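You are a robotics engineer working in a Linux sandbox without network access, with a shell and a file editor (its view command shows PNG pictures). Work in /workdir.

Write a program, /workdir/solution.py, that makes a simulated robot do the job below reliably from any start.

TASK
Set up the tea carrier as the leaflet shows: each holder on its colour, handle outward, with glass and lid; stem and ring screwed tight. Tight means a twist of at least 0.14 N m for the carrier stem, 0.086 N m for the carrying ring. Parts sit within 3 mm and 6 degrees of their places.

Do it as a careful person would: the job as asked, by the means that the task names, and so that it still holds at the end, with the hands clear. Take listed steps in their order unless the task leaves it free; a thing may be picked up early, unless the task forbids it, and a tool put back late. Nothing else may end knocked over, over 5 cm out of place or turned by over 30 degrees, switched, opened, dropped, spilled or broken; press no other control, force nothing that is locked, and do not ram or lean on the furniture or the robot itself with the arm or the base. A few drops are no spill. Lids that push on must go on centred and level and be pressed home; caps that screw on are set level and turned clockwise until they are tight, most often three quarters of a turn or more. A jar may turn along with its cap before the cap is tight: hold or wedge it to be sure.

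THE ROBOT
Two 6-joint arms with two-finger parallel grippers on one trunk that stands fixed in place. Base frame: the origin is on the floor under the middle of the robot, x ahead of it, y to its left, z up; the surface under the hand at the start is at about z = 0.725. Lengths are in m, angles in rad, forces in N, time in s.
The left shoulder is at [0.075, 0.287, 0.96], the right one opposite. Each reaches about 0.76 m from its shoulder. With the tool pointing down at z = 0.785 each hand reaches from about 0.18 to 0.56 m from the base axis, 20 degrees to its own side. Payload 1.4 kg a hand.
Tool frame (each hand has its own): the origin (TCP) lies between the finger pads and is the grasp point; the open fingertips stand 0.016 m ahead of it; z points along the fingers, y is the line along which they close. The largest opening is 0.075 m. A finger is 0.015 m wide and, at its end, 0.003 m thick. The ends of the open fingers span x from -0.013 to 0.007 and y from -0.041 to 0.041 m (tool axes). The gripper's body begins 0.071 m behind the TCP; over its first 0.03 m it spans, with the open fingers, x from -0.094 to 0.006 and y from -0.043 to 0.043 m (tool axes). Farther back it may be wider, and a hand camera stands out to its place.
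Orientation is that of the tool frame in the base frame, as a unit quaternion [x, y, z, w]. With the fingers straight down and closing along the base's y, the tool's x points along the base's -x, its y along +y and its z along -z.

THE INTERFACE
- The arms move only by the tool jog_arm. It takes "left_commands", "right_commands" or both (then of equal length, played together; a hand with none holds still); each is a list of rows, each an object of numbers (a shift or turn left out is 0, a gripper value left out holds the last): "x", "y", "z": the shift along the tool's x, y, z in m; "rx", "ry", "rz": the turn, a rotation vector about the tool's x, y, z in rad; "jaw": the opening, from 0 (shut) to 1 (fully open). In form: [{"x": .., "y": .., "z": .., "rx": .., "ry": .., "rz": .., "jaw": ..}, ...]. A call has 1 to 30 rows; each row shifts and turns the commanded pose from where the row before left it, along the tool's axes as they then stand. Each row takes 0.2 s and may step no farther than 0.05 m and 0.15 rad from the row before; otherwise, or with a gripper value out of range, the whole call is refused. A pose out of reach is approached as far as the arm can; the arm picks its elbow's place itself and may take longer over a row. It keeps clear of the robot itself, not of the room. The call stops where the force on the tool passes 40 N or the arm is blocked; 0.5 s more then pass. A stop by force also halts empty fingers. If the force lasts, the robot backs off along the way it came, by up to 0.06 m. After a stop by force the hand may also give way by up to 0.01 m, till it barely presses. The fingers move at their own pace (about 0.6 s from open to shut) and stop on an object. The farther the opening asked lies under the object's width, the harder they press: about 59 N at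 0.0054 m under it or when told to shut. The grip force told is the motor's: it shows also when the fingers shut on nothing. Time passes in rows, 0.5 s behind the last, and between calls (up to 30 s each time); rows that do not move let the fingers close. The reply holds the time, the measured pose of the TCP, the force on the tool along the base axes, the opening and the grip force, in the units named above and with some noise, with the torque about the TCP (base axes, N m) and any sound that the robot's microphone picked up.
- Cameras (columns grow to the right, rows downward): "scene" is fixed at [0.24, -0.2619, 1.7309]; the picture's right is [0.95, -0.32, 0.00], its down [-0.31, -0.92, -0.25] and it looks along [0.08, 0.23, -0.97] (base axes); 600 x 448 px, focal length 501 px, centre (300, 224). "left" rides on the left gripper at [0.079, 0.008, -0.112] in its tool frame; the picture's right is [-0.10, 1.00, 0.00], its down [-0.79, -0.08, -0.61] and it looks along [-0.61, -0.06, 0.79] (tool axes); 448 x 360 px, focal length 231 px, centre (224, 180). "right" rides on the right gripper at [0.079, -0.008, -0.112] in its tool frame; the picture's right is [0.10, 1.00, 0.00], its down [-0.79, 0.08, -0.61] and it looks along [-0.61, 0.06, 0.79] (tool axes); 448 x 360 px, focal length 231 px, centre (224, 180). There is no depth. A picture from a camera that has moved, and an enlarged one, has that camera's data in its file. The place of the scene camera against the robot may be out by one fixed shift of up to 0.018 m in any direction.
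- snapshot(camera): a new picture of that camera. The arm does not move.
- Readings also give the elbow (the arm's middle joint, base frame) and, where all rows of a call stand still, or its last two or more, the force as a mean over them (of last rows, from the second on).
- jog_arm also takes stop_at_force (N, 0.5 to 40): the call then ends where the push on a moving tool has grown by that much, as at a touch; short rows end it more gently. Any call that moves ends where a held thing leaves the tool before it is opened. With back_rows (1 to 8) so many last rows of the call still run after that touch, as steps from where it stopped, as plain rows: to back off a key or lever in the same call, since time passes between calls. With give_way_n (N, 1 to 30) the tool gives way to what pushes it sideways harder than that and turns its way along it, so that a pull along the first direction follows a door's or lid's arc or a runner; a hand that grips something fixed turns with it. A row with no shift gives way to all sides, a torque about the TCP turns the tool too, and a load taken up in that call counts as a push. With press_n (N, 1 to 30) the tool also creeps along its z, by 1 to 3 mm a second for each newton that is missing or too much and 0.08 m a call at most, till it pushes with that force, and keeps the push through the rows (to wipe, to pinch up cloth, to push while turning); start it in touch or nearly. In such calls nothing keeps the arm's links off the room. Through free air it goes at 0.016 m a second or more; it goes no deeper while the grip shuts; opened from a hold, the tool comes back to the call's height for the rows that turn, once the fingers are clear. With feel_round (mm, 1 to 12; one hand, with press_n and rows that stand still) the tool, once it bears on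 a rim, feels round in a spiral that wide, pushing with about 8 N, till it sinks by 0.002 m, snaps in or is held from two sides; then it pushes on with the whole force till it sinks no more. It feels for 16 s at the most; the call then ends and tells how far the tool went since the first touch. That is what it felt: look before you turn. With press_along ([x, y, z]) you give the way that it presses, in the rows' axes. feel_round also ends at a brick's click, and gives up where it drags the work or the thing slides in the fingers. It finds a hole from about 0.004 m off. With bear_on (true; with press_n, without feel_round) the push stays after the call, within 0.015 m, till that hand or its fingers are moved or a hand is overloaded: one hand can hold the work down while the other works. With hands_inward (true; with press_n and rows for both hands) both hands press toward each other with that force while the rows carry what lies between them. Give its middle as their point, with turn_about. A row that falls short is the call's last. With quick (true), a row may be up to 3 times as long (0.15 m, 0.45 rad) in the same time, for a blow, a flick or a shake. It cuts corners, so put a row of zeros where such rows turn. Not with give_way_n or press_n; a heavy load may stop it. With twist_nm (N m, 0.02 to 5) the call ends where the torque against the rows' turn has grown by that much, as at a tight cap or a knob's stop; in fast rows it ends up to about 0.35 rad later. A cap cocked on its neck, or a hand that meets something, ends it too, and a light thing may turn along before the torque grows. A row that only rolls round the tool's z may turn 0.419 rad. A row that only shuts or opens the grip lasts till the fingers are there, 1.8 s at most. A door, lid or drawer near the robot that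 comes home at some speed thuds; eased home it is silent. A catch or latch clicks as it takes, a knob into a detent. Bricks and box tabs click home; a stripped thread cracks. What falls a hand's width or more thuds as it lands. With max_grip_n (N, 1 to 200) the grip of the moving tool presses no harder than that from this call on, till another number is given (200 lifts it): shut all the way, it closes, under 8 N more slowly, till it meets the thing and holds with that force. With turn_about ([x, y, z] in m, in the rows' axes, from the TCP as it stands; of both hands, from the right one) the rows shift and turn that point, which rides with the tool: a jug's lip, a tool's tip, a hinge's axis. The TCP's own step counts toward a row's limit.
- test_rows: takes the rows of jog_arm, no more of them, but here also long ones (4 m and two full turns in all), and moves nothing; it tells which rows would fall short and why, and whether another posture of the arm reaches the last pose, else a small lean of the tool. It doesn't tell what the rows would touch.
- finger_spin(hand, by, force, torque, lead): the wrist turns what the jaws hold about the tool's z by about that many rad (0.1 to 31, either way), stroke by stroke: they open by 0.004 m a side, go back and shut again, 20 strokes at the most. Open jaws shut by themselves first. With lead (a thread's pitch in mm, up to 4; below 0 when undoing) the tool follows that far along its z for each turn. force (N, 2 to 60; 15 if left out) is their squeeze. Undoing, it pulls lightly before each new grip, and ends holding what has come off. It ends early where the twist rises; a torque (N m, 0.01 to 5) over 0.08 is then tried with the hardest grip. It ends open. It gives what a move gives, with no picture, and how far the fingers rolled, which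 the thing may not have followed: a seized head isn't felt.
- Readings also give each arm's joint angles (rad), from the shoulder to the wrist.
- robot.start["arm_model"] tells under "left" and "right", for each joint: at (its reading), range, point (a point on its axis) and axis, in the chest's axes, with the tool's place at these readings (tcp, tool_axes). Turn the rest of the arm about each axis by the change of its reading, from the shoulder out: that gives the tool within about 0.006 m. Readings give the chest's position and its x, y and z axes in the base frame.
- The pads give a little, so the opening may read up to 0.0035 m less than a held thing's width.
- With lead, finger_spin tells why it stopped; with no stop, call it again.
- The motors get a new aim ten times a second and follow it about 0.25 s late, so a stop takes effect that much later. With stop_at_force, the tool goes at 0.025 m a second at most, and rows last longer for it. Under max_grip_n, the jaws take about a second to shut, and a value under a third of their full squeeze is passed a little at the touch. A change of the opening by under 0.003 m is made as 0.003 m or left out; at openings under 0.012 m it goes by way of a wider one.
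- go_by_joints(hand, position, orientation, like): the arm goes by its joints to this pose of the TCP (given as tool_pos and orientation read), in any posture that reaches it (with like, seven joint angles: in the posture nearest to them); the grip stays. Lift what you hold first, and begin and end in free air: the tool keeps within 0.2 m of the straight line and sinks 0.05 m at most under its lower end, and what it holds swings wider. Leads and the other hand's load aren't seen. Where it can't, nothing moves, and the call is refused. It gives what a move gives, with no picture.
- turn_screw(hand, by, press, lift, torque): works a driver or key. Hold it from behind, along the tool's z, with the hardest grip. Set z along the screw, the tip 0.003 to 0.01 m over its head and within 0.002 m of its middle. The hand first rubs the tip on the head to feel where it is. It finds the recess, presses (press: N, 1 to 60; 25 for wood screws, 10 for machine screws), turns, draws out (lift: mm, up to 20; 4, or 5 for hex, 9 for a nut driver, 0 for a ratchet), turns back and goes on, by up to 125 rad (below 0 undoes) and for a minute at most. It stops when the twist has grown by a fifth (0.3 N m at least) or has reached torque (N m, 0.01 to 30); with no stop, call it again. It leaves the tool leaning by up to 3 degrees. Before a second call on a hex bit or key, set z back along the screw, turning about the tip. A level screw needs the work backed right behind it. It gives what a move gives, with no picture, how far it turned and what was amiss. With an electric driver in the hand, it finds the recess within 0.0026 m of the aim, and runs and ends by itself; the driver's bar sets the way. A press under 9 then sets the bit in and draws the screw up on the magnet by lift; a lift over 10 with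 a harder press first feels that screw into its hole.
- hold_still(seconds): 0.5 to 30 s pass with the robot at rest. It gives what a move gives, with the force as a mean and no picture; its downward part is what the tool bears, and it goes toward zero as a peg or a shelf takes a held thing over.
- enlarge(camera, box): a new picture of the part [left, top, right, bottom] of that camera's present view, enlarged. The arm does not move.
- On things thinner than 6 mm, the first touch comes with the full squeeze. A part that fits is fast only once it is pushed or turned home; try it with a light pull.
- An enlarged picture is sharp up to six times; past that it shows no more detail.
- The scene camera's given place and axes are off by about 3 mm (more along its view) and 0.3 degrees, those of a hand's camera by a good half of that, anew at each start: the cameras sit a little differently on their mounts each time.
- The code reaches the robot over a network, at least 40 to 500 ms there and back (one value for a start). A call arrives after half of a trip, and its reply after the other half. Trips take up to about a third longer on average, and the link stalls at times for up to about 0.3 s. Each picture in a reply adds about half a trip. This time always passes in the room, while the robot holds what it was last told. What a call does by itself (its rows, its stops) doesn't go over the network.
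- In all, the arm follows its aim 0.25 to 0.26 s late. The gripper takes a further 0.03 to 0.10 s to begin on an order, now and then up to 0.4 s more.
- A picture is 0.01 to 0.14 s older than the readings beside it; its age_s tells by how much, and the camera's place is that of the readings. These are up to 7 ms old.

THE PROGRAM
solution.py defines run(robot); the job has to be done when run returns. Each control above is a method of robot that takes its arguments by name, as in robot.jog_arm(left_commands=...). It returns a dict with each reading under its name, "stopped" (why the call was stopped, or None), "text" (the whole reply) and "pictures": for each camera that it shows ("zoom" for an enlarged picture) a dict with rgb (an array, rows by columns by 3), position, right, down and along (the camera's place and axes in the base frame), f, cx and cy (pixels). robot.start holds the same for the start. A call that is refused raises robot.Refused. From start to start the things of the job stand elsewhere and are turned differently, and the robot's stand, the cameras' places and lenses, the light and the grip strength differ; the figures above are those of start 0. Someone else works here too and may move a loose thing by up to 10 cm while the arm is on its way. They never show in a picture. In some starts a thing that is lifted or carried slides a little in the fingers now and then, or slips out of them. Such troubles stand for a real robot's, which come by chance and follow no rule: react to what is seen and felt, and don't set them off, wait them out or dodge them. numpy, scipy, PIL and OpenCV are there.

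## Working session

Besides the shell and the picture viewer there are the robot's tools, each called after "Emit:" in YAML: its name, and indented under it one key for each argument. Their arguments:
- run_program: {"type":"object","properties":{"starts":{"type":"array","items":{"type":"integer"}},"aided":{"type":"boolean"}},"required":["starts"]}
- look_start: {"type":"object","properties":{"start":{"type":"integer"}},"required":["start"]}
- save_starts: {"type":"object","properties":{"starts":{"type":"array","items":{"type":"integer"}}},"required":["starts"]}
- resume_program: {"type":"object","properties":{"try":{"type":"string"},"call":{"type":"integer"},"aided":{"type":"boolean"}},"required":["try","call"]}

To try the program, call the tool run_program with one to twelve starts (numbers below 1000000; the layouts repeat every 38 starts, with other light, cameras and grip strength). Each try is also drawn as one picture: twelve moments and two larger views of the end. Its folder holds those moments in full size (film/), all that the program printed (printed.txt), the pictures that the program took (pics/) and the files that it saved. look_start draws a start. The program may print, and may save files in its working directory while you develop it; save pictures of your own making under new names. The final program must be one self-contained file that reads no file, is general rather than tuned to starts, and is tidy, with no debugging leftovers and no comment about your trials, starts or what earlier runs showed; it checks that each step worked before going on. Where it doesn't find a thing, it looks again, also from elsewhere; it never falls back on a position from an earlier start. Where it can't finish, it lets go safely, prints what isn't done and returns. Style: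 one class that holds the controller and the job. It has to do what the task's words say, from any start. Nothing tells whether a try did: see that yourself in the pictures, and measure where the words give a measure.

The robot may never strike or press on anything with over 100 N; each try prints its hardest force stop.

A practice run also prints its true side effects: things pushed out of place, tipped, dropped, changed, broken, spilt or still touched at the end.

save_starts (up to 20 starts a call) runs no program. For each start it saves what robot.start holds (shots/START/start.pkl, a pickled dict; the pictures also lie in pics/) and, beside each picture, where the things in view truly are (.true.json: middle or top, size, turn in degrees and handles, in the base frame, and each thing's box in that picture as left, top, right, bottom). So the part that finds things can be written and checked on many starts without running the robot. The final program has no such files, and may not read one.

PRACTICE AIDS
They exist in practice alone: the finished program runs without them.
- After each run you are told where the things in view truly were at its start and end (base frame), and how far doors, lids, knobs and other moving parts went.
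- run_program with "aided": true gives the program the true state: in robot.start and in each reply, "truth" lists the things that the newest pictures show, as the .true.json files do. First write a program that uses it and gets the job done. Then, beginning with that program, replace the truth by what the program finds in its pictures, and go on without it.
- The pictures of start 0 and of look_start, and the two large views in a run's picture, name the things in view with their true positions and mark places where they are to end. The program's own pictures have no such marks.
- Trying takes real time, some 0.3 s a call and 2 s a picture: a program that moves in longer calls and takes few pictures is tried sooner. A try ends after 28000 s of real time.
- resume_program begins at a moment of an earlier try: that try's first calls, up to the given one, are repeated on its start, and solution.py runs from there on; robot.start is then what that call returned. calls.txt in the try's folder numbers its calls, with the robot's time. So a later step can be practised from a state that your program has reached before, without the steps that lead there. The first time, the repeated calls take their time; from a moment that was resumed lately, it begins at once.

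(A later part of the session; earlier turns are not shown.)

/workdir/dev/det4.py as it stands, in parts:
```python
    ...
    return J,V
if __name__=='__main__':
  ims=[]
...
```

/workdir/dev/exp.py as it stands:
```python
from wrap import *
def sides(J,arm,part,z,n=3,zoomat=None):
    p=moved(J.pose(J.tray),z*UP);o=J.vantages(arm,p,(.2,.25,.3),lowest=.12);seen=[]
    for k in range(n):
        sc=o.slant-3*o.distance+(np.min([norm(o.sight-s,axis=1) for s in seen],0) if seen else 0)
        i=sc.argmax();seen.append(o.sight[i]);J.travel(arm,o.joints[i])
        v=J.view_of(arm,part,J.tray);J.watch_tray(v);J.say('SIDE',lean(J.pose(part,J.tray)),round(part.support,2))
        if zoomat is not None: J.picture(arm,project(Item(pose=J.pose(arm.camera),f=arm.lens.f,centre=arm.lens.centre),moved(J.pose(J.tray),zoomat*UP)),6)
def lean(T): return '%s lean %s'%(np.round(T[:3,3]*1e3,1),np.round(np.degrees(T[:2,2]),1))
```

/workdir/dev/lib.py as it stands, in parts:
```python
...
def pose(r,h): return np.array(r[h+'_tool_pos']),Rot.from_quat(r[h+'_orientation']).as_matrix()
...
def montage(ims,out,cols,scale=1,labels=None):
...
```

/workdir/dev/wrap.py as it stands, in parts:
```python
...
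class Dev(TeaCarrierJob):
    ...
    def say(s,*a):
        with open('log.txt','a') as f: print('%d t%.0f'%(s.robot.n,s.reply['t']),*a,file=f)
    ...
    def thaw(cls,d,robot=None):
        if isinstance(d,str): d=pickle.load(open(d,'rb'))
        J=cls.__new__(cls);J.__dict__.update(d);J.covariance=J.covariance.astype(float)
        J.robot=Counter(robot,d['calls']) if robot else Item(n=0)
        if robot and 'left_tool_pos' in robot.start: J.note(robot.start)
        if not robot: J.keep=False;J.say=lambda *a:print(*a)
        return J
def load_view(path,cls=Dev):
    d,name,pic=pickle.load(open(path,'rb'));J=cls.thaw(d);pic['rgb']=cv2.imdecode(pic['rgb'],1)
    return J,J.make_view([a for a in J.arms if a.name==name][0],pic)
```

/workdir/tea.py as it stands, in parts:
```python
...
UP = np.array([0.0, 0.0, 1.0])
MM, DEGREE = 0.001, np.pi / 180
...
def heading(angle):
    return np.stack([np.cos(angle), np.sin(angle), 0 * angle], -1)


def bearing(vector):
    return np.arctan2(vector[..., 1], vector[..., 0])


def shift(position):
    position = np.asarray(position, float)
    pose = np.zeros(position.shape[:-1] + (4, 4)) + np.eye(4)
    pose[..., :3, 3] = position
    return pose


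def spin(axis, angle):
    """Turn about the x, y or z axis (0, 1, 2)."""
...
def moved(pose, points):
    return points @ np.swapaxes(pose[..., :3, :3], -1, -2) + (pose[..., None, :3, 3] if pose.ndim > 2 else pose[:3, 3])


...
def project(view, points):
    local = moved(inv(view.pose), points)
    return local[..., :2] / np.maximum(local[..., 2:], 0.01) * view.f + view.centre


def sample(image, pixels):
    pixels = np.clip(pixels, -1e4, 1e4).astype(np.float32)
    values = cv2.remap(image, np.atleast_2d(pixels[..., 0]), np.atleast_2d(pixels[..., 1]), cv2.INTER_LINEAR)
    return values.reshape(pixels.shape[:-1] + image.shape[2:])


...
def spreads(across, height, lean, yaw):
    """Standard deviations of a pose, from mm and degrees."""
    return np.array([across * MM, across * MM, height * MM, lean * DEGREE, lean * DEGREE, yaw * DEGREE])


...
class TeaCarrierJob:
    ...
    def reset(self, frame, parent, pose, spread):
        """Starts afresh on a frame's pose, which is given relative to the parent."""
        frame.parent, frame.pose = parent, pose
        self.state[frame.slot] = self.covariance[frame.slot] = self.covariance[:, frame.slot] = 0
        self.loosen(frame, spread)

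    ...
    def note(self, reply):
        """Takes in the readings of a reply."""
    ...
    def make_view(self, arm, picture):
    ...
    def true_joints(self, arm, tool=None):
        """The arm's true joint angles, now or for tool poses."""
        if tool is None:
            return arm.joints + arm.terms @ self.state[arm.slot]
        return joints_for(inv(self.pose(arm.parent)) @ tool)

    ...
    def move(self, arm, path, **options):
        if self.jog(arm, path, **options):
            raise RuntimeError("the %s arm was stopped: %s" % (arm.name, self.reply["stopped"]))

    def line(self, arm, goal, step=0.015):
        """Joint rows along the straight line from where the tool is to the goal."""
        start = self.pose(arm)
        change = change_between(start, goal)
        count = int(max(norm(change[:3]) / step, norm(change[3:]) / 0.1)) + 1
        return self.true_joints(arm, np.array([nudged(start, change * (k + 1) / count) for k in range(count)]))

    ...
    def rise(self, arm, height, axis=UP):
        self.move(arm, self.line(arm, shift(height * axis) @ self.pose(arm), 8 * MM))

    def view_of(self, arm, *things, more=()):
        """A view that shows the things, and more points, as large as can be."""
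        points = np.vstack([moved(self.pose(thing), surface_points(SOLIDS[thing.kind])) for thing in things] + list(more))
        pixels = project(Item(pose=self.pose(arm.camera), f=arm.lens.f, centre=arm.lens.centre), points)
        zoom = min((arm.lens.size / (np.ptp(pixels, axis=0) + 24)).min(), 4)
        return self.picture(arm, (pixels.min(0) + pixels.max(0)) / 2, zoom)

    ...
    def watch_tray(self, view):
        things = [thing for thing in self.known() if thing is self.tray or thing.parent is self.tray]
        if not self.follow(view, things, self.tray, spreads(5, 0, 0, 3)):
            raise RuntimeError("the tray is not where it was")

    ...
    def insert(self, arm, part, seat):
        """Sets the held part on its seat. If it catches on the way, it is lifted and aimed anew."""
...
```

View /workdir/dev/m.png

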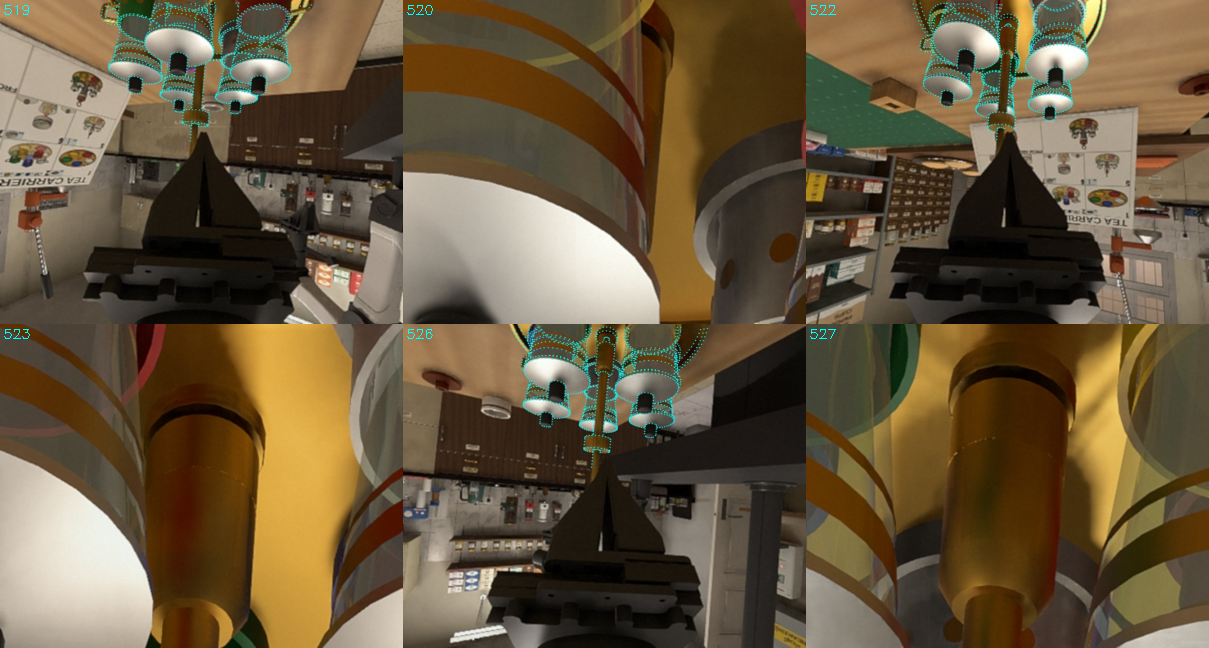

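```bash
cd /workdir/dev; cat > strip.py <<'E'
from wrap import *
from lib import montage
def strip(J,v,frame,r,z0,z1,half=16,k=10):
    """image of a vertical plane through the front generatrix (r) or axis (r=0); z up"""
    eye=moved(inv(frame),v.pose[:3,3]);a=bearing(eye)
    u,z=np.meshgrid(np.arange(-half*k,half*k)/k,np.arange(z1*k,z0*k,-1)/k)
    d=np.sqrt(np.maximum(r*r-u*u,0))
    P=(d[...,None]*heading(a)+u[...,None]*heading(a+np.pi/2)+z[...,None]*UP)*MM
    im=(sample(v.tone,project(v,moved(frame,P)))*255).astype(np.uint8).copy()
    for zz in range(int(z0)+1,int(z1)):
        y=int((z1-zz)*k);cv2.line(im,(0,y),(14 if zz%5==0 else 6,y),(0,255,255))
        if zz%5==0: cv2.putText(im,str(zz),(16,y+4),0,.4,(0,255,255))
    for uu in range(-half+1,half): cv2.line(im,((uu+half)*k,0),((uu+half)*k,14 if uu%5==0 else 6),(0,255,255))
    return im
if __name__=='__main__':
    ims=[]
    for c in (523,527):
        J,v=load_view('../runs/018_start0/views/%04d.pkl'%c);ims+=[strip(J,v,J.pose(J.tray),9.8,0,52)]
    for c in (455,463):
        J,v=load_view('../runs/017_start0/views/%04d.pkl'%c);ims+=[strip(J,v,J.pose(J.tray),9.8,0,52)]
    montage(ims,'m.png',4,1,[523,527,455,463])
E
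python strip.py
```

```text
(no output)
```

View /workdir/dev/m.png

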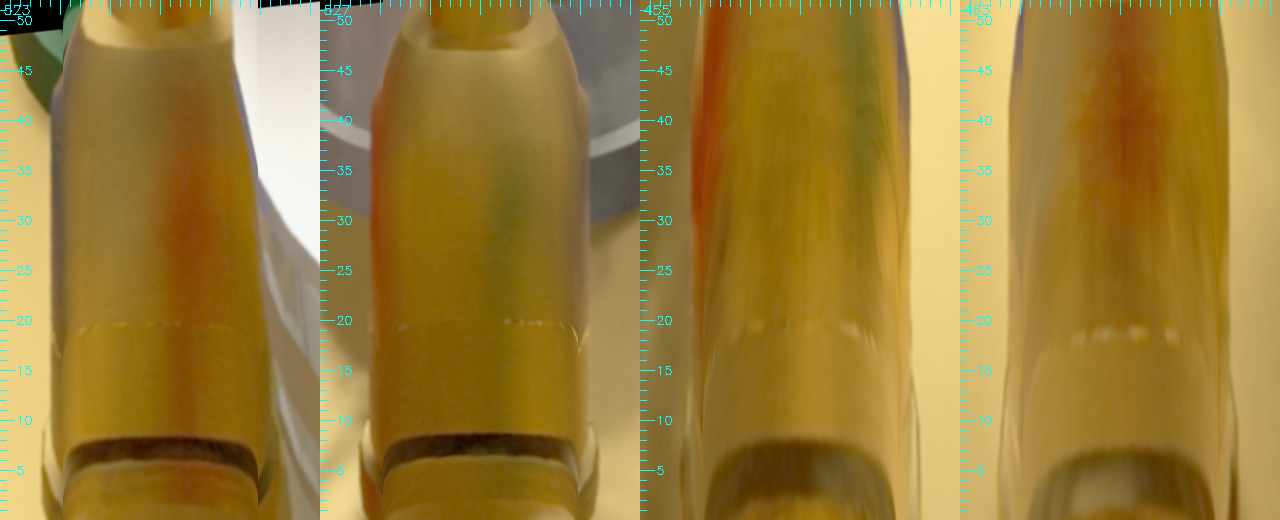

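```bash
cd /workdir; cat >> dev/exp.py <<'E'
def tell(J,arm,z,names=('stem','ring','carrier'),zoom=6):
    half=arm.lens.size/zoom/2;mid=np.clip(project(Item(pose=J.pose(arm.camera),f=arm.lens.f,centre=arm.lens.centre),moved(J.pose(J.tray),z*UP)),half,arm.lens.size-half)
    r=J.robot.enlarge(camera=arm.name,box=np.r_[mid-half,mid+half].tolist());J.make_view(arm,r['pictures']['zoom'])
    t=r.get('truth') or [];t=t['things'] if isinstance(t,dict) else t
    J.say('TRUTH',len(t),[(x['name'],x['centre'],x.get('size'),x['yaw']) for x in t if x['name'].split()[-1] in names])
def extra(r): return ' | '.join(l for l in r['text'].split('\n') if not l.startswith(('left_','right_','chest','t:')) and len(l)<400)
def state(J,arm,tag): J.say(tag,lean(J.pose(arm,J.tray)@spin(1,np.pi)),J.reply[arm.name+'_wrist_force'],J.reply[arm.name+'_moment'],arm.opening,extra(J.reply))
E
cat > solution.py <<'E'
import sys
sys.path.insert(0,'/workdir/dev')
from exp import *
def run(robot):
    J=Dev.thaw('/workdir/runs/017_start0/cp_turned.pkl',robot);t0=time.time()
    try:
        arm=J.arms[1];tell(J,arm,.12)
        J.jog(arm,[],0.0,max_grip_n=25);state(J,arm,'SHUT')
        J.rise(arm,.009);state(J,arm,'PULL');tell(J,arm,.12);tell(J,arm,.012)
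        J.rise(arm,-.009);state(J,arm,'DOWN');J.jog(arm,[],0.037);tell(J,arm,.12)
        J.move(arm,J.line(arm,spin(2,0)@shift(J.pose(arm)[:3,3])@spin(2,1.2)@shift(-J.pose(arm)[:3,3])@J.pose(arm)))
        for k in range(2):
            J.note(J.robot.finger_spin(hand='right',by=20,force=15,torque=.16,lead=1.0));state(J,arm,'SPIN');tell(J,arm,.12)
    except Exception: J.say(traceback.format_exc());print(traceback.format_exc()[-300:])
    print(time.time()-t0,J.robot.n)
E
```

```text
(no output)
```

Emit:
resume_program:
  try: "017_start0"
  call: 515
  aided: true

```text
start 0: the program ran to its end; ended at 1069 s after 13 calls; force stops 0; side effects: none; picture: runs/019_start0/film.png
truly, at the start (base frame, m): tea carrier middle [0.353, -0.038, 0.734], turned -88.0 degrees; red glass holder middle [0.353, 0.121, 0.743], turned 10.0 degrees; small tea glass middle [0.27, -0.189, 0.764], turned 178.0 degrees; tea lid middle [0.532, 0.116, 0.738], turned -100.0 degrees; yellow glass holder middle [0.262, 0.233, 0.743], turned -62.0 degrees; small tea glass middle [0.37, -0.218, 0.764], turned -23.0 degrees; tea lid middle [0.55, 0.029, 0.738], turned -92.0 degrees; green glass holder middle [0.26, 0.137, 0.743], turned 39.0 degrees; small tea glass middle [0.555, -0.125, 0.764], turned -89.0 degrees; tea lid middle [0.559, -0.054, 0.738], turned -92.0 degrees; blue glass holder middle [0.447, 0.129, 0.743], turned 57.0 degrees; small tea glass middle [0.273, -0.349, 0.764], turned 144.0 degrees; tea lid middle [0.554, -0.231, 0.738], turned 62.0 degrees; white glass holder middle [0.354, 0.214, 0.743], turned 60.0 degrees; small tea glass middle [0.35, -0.295, 0.764], turned -90.0 degrees; tea lid middle [0.254, -0.263, 0.738], turned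 2.0 degrees
truly, at the end (base frame, m): tea carrier middle [0.353, -0.038, 0.734], turned -88.0 degrees; small tea glass middle [0.329, 0.024, 0.772], turned -141.0 degrees; tea lid middle [0.405, 0.003, 0.819], turned -140.0 degrees; yellow glass holder middle [0.334, -0.11, 0.747], turned -106.0 degrees; small tea glass middle [0.337, -0.101, 0.772], turned -38.0 degrees; tea lid middle [0.409, -0.076, 0.819], turned -105.0 degrees; green glass holder middle [0.415, -0.079, 0.747], turned -38.0 degrees; small tea glass middle [0.405, 0.003, 0.772], turned -59.0 degrees; tea lid middle [0.337, -0.101, 0.819], turned -98.0 degrees; blue glass holder middle [0.412, 0.008, 0.747], turned 38.0 degrees; tea lid middle [0.286, -0.042, 0.819], turned 115.0 degrees; white glass holder middle [0.327, 0.032, 0.747], turned 110.0 degrees; small tea glass middle [0.409, -0.075, 0.772], turned -103.0 degrees; tea lid middle [0.33, 0.023, 0.819], turned 3.0 degrees; carrier sugar bowl middle [0.479, 0.265, 0.74], turned -168.0 degrees; copper bowl cover middle [0.565, 0.214, 0.735], turned -71.0 degrees
166.02276277542114 528
```

```bash
cd /workdir; cat runs/019_start0/log.txt | sed 's/  */ /g;s/\[ /[/g' | cut -c1-700
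```

```text
516 t960 TRUTH 16 [('tea carrier', [0.353, -0.038, 0.734], [0.208, 0.208, 0.018], -88.0)]
517 t961 SHUT [3.7 -0.7 133.6] lean [-0.1 -0.1] [-0.3, 0.8, -0.3] [0.0, 0.02, 0.03] 0.0276 right joints allow a turn about the tool's z of: [1.222, -2.967]
518 t963 PULL [4.5 -0.4 134.1] lean [-0.3 -0.3] [-1.5, -1.0, -6.0] [0.07, 0.01, 0.03] 0.0276 right joints allow a turn about the tool's z of: [1.222, -2.967]
519 t963 TRUTH 16 [('tea carrier', [0.353, -0.038, 0.734], [0.208, 0.208, 0.018], -88.0)]
520 t963 TRUTH 16 [('tea carrier', [0.353, -0.038, 0.734], [0.208, 0.208, 0.018], -88.0)]
521 t964 DOWN [3.8 -0.9 133.8] lean [-0.1 -0.1] [-0.2, 1.1, 0.8] [-0.04, 0.0, 0.03] 0.0276 right joints allow a turn about the tool's z of: [1.222, -2.967]
523 t965 TRUTH 16 [('tea carrier', [0.353, -0.038, 0.734], [0.208, 0.208, 0.018], -88.0)]
525 t1053 SPIN [-2.4 0.7 128.4] lean [1. -0.4] [-0.8, -0.4, -0.1] [-0.03, 0.02, 0.0] 0.0747 fingers rolled: 10.594 | strokes: 6 | stopped: the twist at the wrist rose to the torque asked for
526 t1053 TRUTH 16 [('tea carrier', [0.353, -0.038, 0.734], [0.208, 0.208, 0.018], -88.0)]
527 t1068 SPIN [-2.2 1.4 128.1] lean [1.3 -0.6] [-0.7, -0.8, -0.2] [0.0, 0.01, 0.0] 0.0426 fingers rolled: 0.0 | strokes: 2 | stopped: the twist at the wrist rose to the torque asked for
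528 t1068 TRUTH 16 [('tea carrier', [0.353, -0.038, 0.734], [0.208, 0.208, 0.018], -88.0)]
```

```bash
cd /workdir
cat > solution.py <<'E'
import sys
sys.path.insert(0,'/workdir/dev')
from exp import *
def run(robot):
    J=Dev.thaw('/workdir/runs/017_start0/cp_turned.pkl',robot);t0=time.time()
    try:
        arm=J.arms[1];g=J.m.grasp;goal=J.pose(J.tray)@J.seat@shift(7*MM*UP)
        def arc(a0,a1,dz=0,step=7.5,**o):
            n=int(abs(a1-a0)/step)+1;f=np.linspace(0,1,n+1)[1:];h=(inv(goal)@J.pose(arm))[2,3]-g[2,3] if dz else 0
            return J.jog(arm,J.true_joints(arm,goal@shift(np.outer(h+np.minimum(3*f,1)*dz,UP))@spin(2,np.radians(a0+f*(a1-a0)))@g),**o)
        def torque(tag,a):
            M=[J.reply[arm.name+'_moment'][2]];x=extra(J.reply).split('right joints')[0]
            for k in range(3): J.jog(arm,[]);M.append(J.reply[arm.name+'_moment'][2])
            P=inv(goal)@J.pose(arm)@inv(g);J.say(tag,M,'lag %.1f'%(np.degrees(bearing(P[:3,0]))-a),lean(P),J.reply[arm.name+'_wrist_force'],J.reply[arm.name+'_grip_force'],x)
        arc(-90,60)
        for k in range(6):
            J.jog(arm,[],0.0,max_grip_n=6);arc(60,-90,-2*MM,step=8);torque('RUN',-90);J.jog(arm,[],.037);arc(-90,60,step=8)
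        for force in (6,9,12,16,22,30,45,200):
            J.jog(arm,[],0.0,max_grip_n=force);arc(60,35,-(4 if force<30 else 20)*MM,step=4);torque('F%d'%force,35);J.rise(arm,(3 if force<30 else 18)*MM);J.jog(arm,[],.037)
            J.watch_tray(J.view_of(arm,J.stem));J.say('TRAY',np.degrees(bearing(J.pose(J.tray)[:3,0])));goal[:2,3]=J.pose(J.tray)[:2,3];arc(35,60)
        J.rise(arm,.09);J.reset(J.stem,J.tray,shift(.014*UP),spreads(2,4,3,0));sides(J,arm,J.stem,.1,3,.015)
    except Exception: J.say(traceback.format_exc());print(traceback.format_exc()[-300:])
    print(time.time()-t0,J.robot.n)
E
```

```text
(no output)
```

Emit:
resume_program:
  try: "017_start0"
  call: 515

```text
start 0: the program ran to its end; ended at 1178 s after 128 calls; force stops 0; side effects: none; picture: runs/020_start0/film.png
truly, at the start (base frame, m): tea carrier middle [0.353, -0.038, 0.734], turned -88.0 degrees; red glass holder middle [0.353, 0.121, 0.743], turned 10.0 degrees; small tea glass middle [0.27, -0.189, 0.764], turned 178.0 degrees; tea lid middle [0.532, 0.116, 0.738], turned -100.0 degrees; yellow glass holder middle [0.262, 0.233, 0.743], turned -62.0 degrees; small tea glass middle [0.37, -0.218, 0.764], turned -23.0 degrees; tea lid middle [0.55, 0.029, 0.738], turned -92.0 degrees; green glass holder middle [0.26, 0.137, 0.743], turned 39.0 degrees; small tea glass middle [0.555, -0.125, 0.764], turned -89.0 degrees; tea lid middle [0.559, -0.054, 0.738], turned -92.0 degrees; blue glass holder middle [0.447, 0.129, 0.743], turned 57.0 degrees; small tea glass middle [0.273, -0.349, 0.764], turned 144.0 degrees; tea lid middle [0.554, -0.231, 0.738], turned 62.0 degrees; white glass holder middle [0.354, 0.214, 0.743], turned 60.0 degrees;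 small tea glass middle [0.35, -0.295, 0.764], turned -90.0 degrees; tea lid middle [0.254, -0.263, 0.738], turned 2.0 degrees
truly, at the end (base frame, m): tea carrier middle [0.353, -0.038, 0.734], turned -88.0 degrees; red glass holder middle [0.279, -0.04, 0.747], turned 178.0 degrees; small tea glass middle [0.329, 0.024, 0.772], turned -141.0 degrees; tea lid middle [0.405, 0.002, 0.819], turned -141.0 degrees; yellow glass holder middle [0.333, -0.11, 0.747], turned -106.0 degrees; small tea glass middle [0.336, -0.101, 0.772], turned -38.0 degrees; tea lid middle [0.408, -0.076, 0.819], turned -105.0 degrees; green glass holder middle [0.415, -0.08, 0.747], turned -38.0 degrees; small tea glass middle [0.406, 0.003, 0.772], turned -59.0 degrees; tea lid middle [0.336, -0.101, 0.819], turned -98.0 degrees; blue glass holder middle [0.412, 0.008, 0.747], turned 38.0 degrees; small tea glass middle [0.288, -0.042, 0.772], turned -152.0 degrees; tea lid middle [0.286, -0.042, 0.819], turned 114.0 degrees; white glass holder middle [0.327, 0.032, 0.747], turned 110.0 degrees; small tea glass middle [0.409, -0.075, 0.772], turned -104.0 degrees; tea lid middle [0.33, 0.023, 0.819], turned 2.0 degrees
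389.33739256858826 643
```

```bash
cd /workdir; grep -v follow runs/020_start0/log.txt | sed 's/  */ /g;s/\[ /[/g' | cut -c1-300
```

```text
521 t974 RUN [0.02, -0.01, 0.01, 0.03] lag 0.9 [-0.7 1.7 -1.3] lean [0.3 -0.1] [0.8, 0.1, -0.2] 6.9 
528 t988 RUN [0.04, 0.02, 0.01, 0.06] lag 0.9 [-0.5 -0.2 -2.4] lean [0.4 0.4] [1.2, 1.2, -0.2] 5.7 
535 t1003 RUN [0.07, 0.05, 0.02, 0.06] lag 1.1 [-0.7 0.5 -1.3] lean [0.4 0.3] [-0.2, 1.0, 0.5] 5.5 
542 t1017 RUN [0.05, -0.03, 0.03, 0.0] lag 1.0 [-0.6 -0.4 -2.5] lean [0.4 0.4] [0.5, -0.2, 0.2] 5.1 
549 t1032 RUN [0.08, 0.05, 0.06, 0.08] lag 1.4 [-0.6 -2.1 -0.9] lean [0.5 0.3] [0.5, -0.3, 0.1] 7.5 
556 t1046 RUN [0.06, 0.05, 0.04, 0.02] lag 1.1 [-0.3 0.1 -1.3] lean [0.3 0.2] [0.4, 0.3, 0.0] 5.8 
563 t1058 F6 [0.01, 0.03, 0.05, 0.04] lag 1.1 [0.7 -1. -2.1] lean [-0.2 0.4] [-1.5, -0.6, -0.2] 5.6 
566 t1060 TRAY -177.06378271345199
572 t1070 F9 [0.11, 0.11, 0.09, 0.13] lag 1.4 [-0.4 -0.9 -0.6] lean [0.2 0.3] [-0.4, 0.2, 1.4] 11.8 
575 t1072 TRAY -177.06304169628515
581 t1082 F12 [0.12, 0.02, 0.01, 0.06] lag 1.2 [1.5 0.6 -2.6] lean [-0.3 0.1] [-0.4, -0.5, 0.0] 10.5 
584 t1084 TRAY -177.059040004581
590 t1094 F16 [0.15, 0.07, 0.03, 0.06] lag 1.4 [-0.5 -0.8 0.1] lean [0.1 0.3] [-0.2, 0.1, 0.6] 11.7 
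593 t1096 TRAY -177.05691857365787
599 t1108 F22 [0.14, 0.01, 0.09, 0.06] lag 0.9 [0.8 0.6 -2. ] lean [-0. -0.] [-0.3, -1.2, 0.9] 18.2 
602 t1110 TRAY -177.05782277049542
608 t1119 F30 [0.26, 0.16, 0.15, 0.17] lag 1.8 [-0.2 -2.7 -3.7] lean [-0.2 1.1] [-1.3, 0.4, 6.3] 27.4 
611 t1122 TRAY -177.0593890378408
617 t1131 F45 [0.3, 0.33, 0.33, 0.3] lag 3.0 [0.1 -2.8 -5.7] lean [-0.1 1.3] [-2.1, 0.3, 6.9] 40.0 
620 t1134 TRAY -177.06028684305952
626 t1142 F200 [0.53, 0.5, 0.48, 0.49] lag 4.8 [-2.7 -4.6 -3.2] lean [0.5 1.7] [-1.3, 0.4, 7.1] 59.0 
629 t1145 TRAY -177.0603485888173
635 t1160 SIDE [-0.3 -0. 15.2] lean [-1.4 0.9] 0.57
639 t1170 SIDE [0.2 -0.2 16.3] lean [-0.1 0.1] 0.52
642 t1176 SIDE [0.1 -0.1 16.3] lean [-0. -0.1] 0.54
```

```bash
cd /workdir && ls && ls src dev && wc -l src/*.py && cat src/a_geometry.py src/b_shapes.py
```

```text
__pycache__
dev
pics
runs
shots
solution.py
src
start0
tea.py
dev:
__pycache__
brieflog.py
build.py
cal0.py
cal1.py
cal2.py
cal3.py
cal4.py
det1.py
det2.py
det3.py
det4.py
det5.py
ekf1.py
exp.py
fric.py
geo.py
lib.py
m.png
m2.png
mont.py
mv.py
plan1.py
plan2.py
plot.py
shapes.py
strip.py
sv.py
t1.py
t2.py
t3.py
t4.py
t5.py
tune.py
vis0.py
wrap.py

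src:
a_geometry.py
b_shapes.py
c_pictures.py
d_room.py
e_filter.py
f_moving.py
g_survey.py
h_handling.py
z_end.py
  136 src/a_geometry.py
  109 src/b_shapes.py
  163 src/c_pictures.py
   92 src/d_room.py
  228 src/e_filter.py
  152 src/f_moving.py
  102 src/g_survey.py
  178 src/h_handling.py
    3 src/z_end.py
 1163 total
"""Sets up the tea carrier as its leaflet shows, with the hand cameras as the only eyes.

One Kalman filter estimates the errors of both arms together with the pose of every part. Each
picture corrects it by matching the parts' outlines. Poses are 4 x 4 matrices, lengths are in m.
"""
from itertools import product
from types import SimpleNamespace as Item

import cv2
import numpy as np
from numpy.linalg import inv, norm
from scipy.linalg import block_diag
from scipy.spatial import Delaunay
from scipy.spatial.transform import Rotation

TABLE = 0.725
UP = np.array([0.0, 0.0, 1.0])
MM, DEGREE = 0.001, np.pi / 180


# ---------------------------------------------------------------- poses

def unit(vector):
    return vector / np.maximum(norm(vector, axis=-1, keepdims=True), 1e-12)


def wrap(angle):
    return (angle + np.pi) % (2 * np.pi) - np.pi


def heading(angle):
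    return np.stack([np.cos(angle), np.sin(angle), 0 * angle], -1)


def bearing(vector):
    return np.arctan2(vector[..., 1], vector[..., 0])


def shift(position):
    position = np.asarray(position, float)
    pose = np.zeros(position.shape[:-1] + (4, 4)) + np.eye(4)
    pose[..., :3, 3] = position
    return pose


def spin(axis, angle):
    """Turn about the x, y or z axis (0, 1, 2)."""
    pose = np.zeros(np.shape(angle) + (4, 4)) + np.eye(4)
    i, j = (axis + 1) % 3, (axis + 2) % 3
    pose[..., i, i] = pose[..., j, j] = np.cos(angle)
    pose[..., j, i], pose[..., i, j] = np.sin(angle), -np.sin(angle)
    return pose


def nudged(pose, change):
    """The pose shifted by change[:3] and turned about its own origin by change[3:]."""
    pose = pose.copy()
    pose[:3, 3] += change[:3]
    pose[:3, :3] = cv2.Rodrigues(np.array(change[3:], float))[0] @ pose[:3, :3]
    return pose


def change_between(start, end):
    return np.r_[end[:3, 3] - start[:3, 3], Rotation.from_matrix(end[:3, :3] @ start[:3, :3].T).as_rotvec()]


def aligned(axis):
    """The least turn that takes z to the axis."""
    side = np.cross(UP, axis)
    return nudged(np.eye(4), np.r_[0, 0, 0, unit(side) * np.arctan2(norm(side), axis[2])])


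def moved(pose, points):
    return points @ np.swapaxes(pose[..., :3, :3], -1, -2) + (pose[..., None, :3, 3] if pose.ndim > 2 else pose[:3, 3])


def pointing(yaw, tilt):
    """Tool with its fingers down, tilted toward the heading yaw. The pads stay upright."""
    return spin(2, yaw) @ spin(1, np.pi - tilt)


# ---------------------------------------------------------------- arm

SHOULDERS = {"left": (0.06, 0.3, 0.96), "right": (0.06, -0.3, 0.96)}
JOINT_AXES = [2, 1, 1, 1, 0, 2]
JOINT_OFFSETS = shift([(0, 0, 0), (0.02, 0, 0), (0, 0, 0.264), (0.245, 0, 0.06), (0, 0, -0.074), (0, 0, 0)])
WRIST_TO_TOOL = shift((-0.044, 0, -0.1663)) @ pointing(0, 0)
JOINT_LOW = np.array([-2.0, -1.536, -1.2, -3.106, -1.536, -2.059])
JOINT_HIGH = np.array([2.0, 2.059, 1.483, -0.035, 1.536, 2.059])
LINK_WEIGHTS = np.array([0.0, 14.0, 10.0, 4.5, 4.0, 7.0])


def links(joints):
    """Poses of the six links and the tool, from the shoulder."""
    chain = [np.eye(4)]
    for k, axis in enumerate(JOINT_AXES):
        chain.append(chain[-1] @ JOINT_OFFSETS[k] @ spin(axis, joints[..., k]))
    return np.stack(chain[1:] + [chain[-1] @ WRIST_TO_TOOL], -3)


def joints_for(tool):
    """Joint angles for tool poses. Beyond reach the elbow comes out straight."""
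    wrist = tool @ inv(WRIST_TO_TOOL)
    swing = bearing(wrist[..., :3, 3])
    wrist = spin(2, -swing) @ wrist
    pitch = np.arctan2(wrist[..., 0, 2], wrist[..., 2, 2])
    out = wrist[..., 0, 3] - 0.02 + 0.074 * np.sin(pitch)
    up = wrist[..., 2, 3] + 0.074 * np.cos(pitch)
    upper, fore = 0.264, np.hypot(0.245, 0.06)
    bend = np.arccos(np.clip((out ** 2 + up ** 2 - upper ** 2 - fore ** 2) / (2 * upper * fore), -1, 1))
    shoulder = np.arctan2(out, up) - np.arctan2(fore * np.sin(bend), upper + fore * np.cos(bend))
    elbow = bend - np.arctan2(0.245, 0.06)
    return np.stack([swing, shoulder, elbow, pitch - shoulder - elbow, -np.arcsin(np.clip(wrist[..., 1, 2], -1, 1)),
                     np.arctan2(wrist[..., 1, 0], wrist[..., 1, 1])], -1)


def joint_twists(chain):
    axes = chain[range(6), :3, JOINT_AXES]
    return np.c_[np.cross(chain[:6, :3, 3], axes), axes].T


def gravity_torques(joints):
    chain = links(joints)
    middles = (chain[:6, :3, 3] + chain[1:, :3, 3]) / 2
    loads = np.c_[np.tile(-UP, (6, 1)), np.cross(middles, -UP)] * LINK_WEIGHTS[:, None]
    return np.triu(joint_twists(chain).T @ loads.T).sum(1)


def gripper_hulls(opening):
    """Corners of both fingers and of the gripper's body, in the tool frame."""
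    side = MM * np.array([(7, 3, 16), (-13, 3, 16), (7, 20, -60), (-40, 12, -25), (-60, 17, -45), (-94, 12, -60)])
    finger = np.vstack([side * [1, 0, 1], side]) + [0, opening / 2, 0]
    half = max(0.045, opening / 2 + 0.021)
    return [finger, finger * [1, -1, 1], np.array(list(product((-0.094, 0.008), (-half, half), (-0.1, -0.06))))]


# ---------------------------------------------------------------- parts

def lathe(profile, at=(0, 0, 0), axis=UP, lines=(), clear=False):
    """A turned body. The profile is (radius, height) in mm, with the solid on its left."""
    profile = MM * np.array(profile, float)
    step = np.diff(profile, axis=0)
    return Item(profile=profile, normal=unit(np.c_[step[:, 1], -step[:, 0]]), lines=lines, clear=clear,
                pose=shift(MM * np.array(at)) @ aligned(np.array(axis, float)))


def wire(points, radius):
    points = np.array(points, float)
    return [lathe([(radius, 0), (radius, norm(b - a))], a, unit(b - a)) for a, b in zip(points, points[1:])]


COLOURS = ("red", "yellow", "green", "blue", "white")
SOCKETS = spin(2, np.arange(5) * 0.4 * np.pi) @ shift((0.066, 0, 0))
SOCKET = [(29, 3), (29, 4), (29, 12), (26, 12), (26, 4.3), (0, 4.3)]
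LOOP = [(16 + 2.9 * np.cos(a), 2.9 * np.sin(a)) for a in np.linspace(0, 13 * np.pi / 6, 14)]
SHAPES = {
    "tray": [lathe([(0, 0), (102, 0), (103.9, 12), (100.8, 12), (99, 4), (11.9, 4), (11.9, 8.2), (3, 8.2), (3, 16.6),
                    (1.9, 17.6), (0, 17.6)])] + [lathe(SOCKET, at / MM, lines=(1,)) for at in SOCKETS[:, :3, 3]],
    "holder": [lathe([(0, 0), (22.3, 0), (24, 1.7), (24, 36), (22.2, 36), (22.2, 2), (0, 2)])]
    + wire([(24, 0, 32), (37, 0, 32), (40, 0, 28.5), (39.5, 0, 19.5), (24, 0, 11.3)], 2),
    "glass": [lathe([(0, 0), (19.3, 0), (20.7, 40), (23.1, 58.3), (23.3, 59.9), (23.9, 64.1), (24.5, 69), (25.3, 78),
                     (23.3, 78), (17.5, 6), (0, 6)], lines=(3, 4, 5, 6), clear=True)],
    "lid": [lathe([(0, 0), (18, 0), (19, 6.2), (27, 6.2), (27, 8.2), (17, 11.2), (6.9, 13.5), (6.9, 25.5), (5.4, 27),
                   (0, 27)])],
    "bowl": [lathe([(0, 0), (24, 0), (28, 4), (28, 20.1), (28, 25), (28, 30), (24.9, 30), (24.9, 4), (7.5, 4),
                    (7.5, 23.1), (4.4, 23.1), (4.4, 0)], lines=(3, 4))],
    "cover": [lathe([(0, 0), (23, 0), (24, 4.8), (28, 4.8), (28, 8), (9.8, 8), (9.8, 19.9), (4.3, 19.9), (4.3, 0)])],
    "stem": [lathe([(0, 0), (9.8, 0), (9.8, 27), (6.8, 30.5), (5.5, 30.5), (5.5, 104), (14.4, 104), (14.4, 117),
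                    (4, 117), (4, 158.6), (3, 160), (3, 172), (2, 173), (0, 173)])],
    "ring": [lathe([(3.2, 8), (3.2, 1), (4.2, 0), (11.2, 0), (11.2, 12), (7, 17), (0, 17)]),
             lathe(LOOP, (0, 0, 33), (0, 1, 0))],
}

PAINTS = {"red": ((0, 0.62), (0, 9)), "yellow": ((0.75, 0.97), (0, 0.76)), "green": ((1.15, 99), (0, 0.9)),
          "blue": ((0.9, 99), (1.2, 9)), "white": ((0.94, 1.08), (0.92, 1.08)), "copper": ((0.55, 0.83), (0.6, 0.92)),
          "clear": ((0.92, 1.7), (0.8, 1.05))}
# How a part shows from above: its circles (radius, height; mm) and where it has which paint.
LOOKS = {
    "bowl": Item(circles=[(28, 30), (24.9, 30), (7.5, 23), (4.4, 23)], coat=(26, 30, "white")),
    "holder": Item(circles=[(24, 36), (22.2, 36)], coat=(14, 36, None)),
    "cover": Item(circles=[(28, 8), (9.8, 20), (4.3, 20)], coat=(19, 8, "copper")),
    "lid": Item(circles=[(27, 8), (27, 8), (6.9, 23)], coat=(19, 8, "white")),
    "stem": Item(circles=[(11.5, 36), (9.8, 31)], coat=(5, 36, "yellow")),
    "glass": Item(circles=[(25.3, 78), (23.3, 78), (24.2, 66), (18.5, 0)], coat=(10, 0, "clear")),
    "ring": Item(circles=[(18.9, 8), (13.1, 8)], coat=(16, 8, "yellow")),
}
# How a part may rest on the table, from under the middle of its circles: turned, leaning in its block, or lying.
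TURNS = spin(2, np.arange(0, 360, 6) * DEGREE)
LEANS = np.array([spin(0, a) @ spin(1, b) for a, b in product(np.linspace(-5, 5, 5) * DEGREE, repeat=2)])
ATTITUDES = {
    "holder": TURNS,
    "stem": shift(0.034 * UP) @ LEANS @ shift(-0.0305 * UP),
    "ring": TURNS[::2] @ shift(7 * MM * UP) @ spin(1, -100 * DEGREE) @ spin(2, np.pi / 2) @ shift(-0.033 * UP),
}


def outline(body, eye, spacing):
    """Points and tangents of a turned body's corners and contours, seen from eye."""
    eye = moved(inv(body.pose), eye)
    reach, toward = norm(eye[:2]), bearing(eye)
    profile, normal = body.profile, body.normal
    points, tangents = [np.zeros((0, 3))], [np.zeros((0, 3))]
    for i, (r, z) in enumerate(profile[1:-1]):
        angle = np.linspace(0, 2 * np.pi, int(np.clip(2 * np.pi * r / spacing, 12, 120)), endpoint=False)
        facing = np.outer(reach * np.cos(angle - toward) - r, normal[i:i + 2, 0]) + normal[i:i + 2, 1] * (eye[2] - z) > 0
        marked = normal[i] @ normal[i + 1] < 0.6 or i + 1 in body.lines
        angle = angle[(facing[:, 0] != facing[:, 1]) | (marked & facing[:, 0])]
        points.append(r * heading(angle) + z * UP)
        tangents.append(heading(angle + np.pi / 2))
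    for start, end, (out, up) in zip(profile, profile[1:], normal):
        cosine = (start[0] - up * (eye[2] - start[1]) / max(out, 0.3)) / max(reach, 1e-6)
        if out > 0.3 and norm(end - start) > 2.5 * MM and abs(cosine) < 1:
            count = int(np.ceil(norm(end - start) / spacing))
            r, z = (start + np.outer((np.arange(count) + 0.5) / count, end - start)).T
            for angle in (toward + np.arccos(cosine), toward - np.arccos(cosine)):
                points.append(np.outer(r, heading(angle)) + np.outer(z, UP))
                tangents.append(np.tile(out * UP - up * heading(angle), (count, 1)))
    return moved(body.pose, np.vstack(points)), np.vstack(tangents) @ body.pose[:3, :3].T


def hidden_by(body, points, eye):
    """Which of the points the turned body hides from eye."""
    start = moved(inv(body.pose), points)[:, None]
    way = unit(moved(inv(body.pose), eye) - start)
    (r0, z0), (dr, dz) = body.profile[:-1].T, np.diff(body.profile, axis=0).T
    rise = np.where(abs(way[..., 2]) < 1e-4, 1e-4, way[..., 2])
    first, onward = (z0 - start[..., 2]) / rise, np.where(abs(dz) < 1e-7, 1e-7, dz) / rise
    base, drift = start[..., :2] + first[..., None] * way[..., :2], onward[..., None] * way[..., :2]
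    a, b, c = (drift ** 2).sum(-1) - dr ** 2, (base * drift).sum(-1) - r0 * dr, (base ** 2).sum(-1) - r0 ** 2
    square = b * b - a * c
    share = (np.multiply.outer([-1, 1], np.sqrt(np.maximum(square, 0))) - b) / np.where(a == 0, 1e-18, a)
    return ((square > 0) & (share >= 0) & (share <= 1) & (first + share * onward > 0.6 * MM)).any((0, 2))


def may_hide(body, points, eye):
    """Whether the body comes near the line from any of the points to eye."""
    low, high = body.profile.min(0), body.profile.max(0)
    middle = moved(body.pose, UP * (low[1] + high[1]) / 2) - eye
    return norm(np.cross(unit(points - eye), middle), axis=1).min() < np.hypot(high[0], (high[1] - low[1]) / 2) + 0.01


LEAST_SUPPORT = {kind: 0.2 for kind in SHAPES}
LEAST_MERIT = {kind: 0.3 for kind in SHAPES}
```

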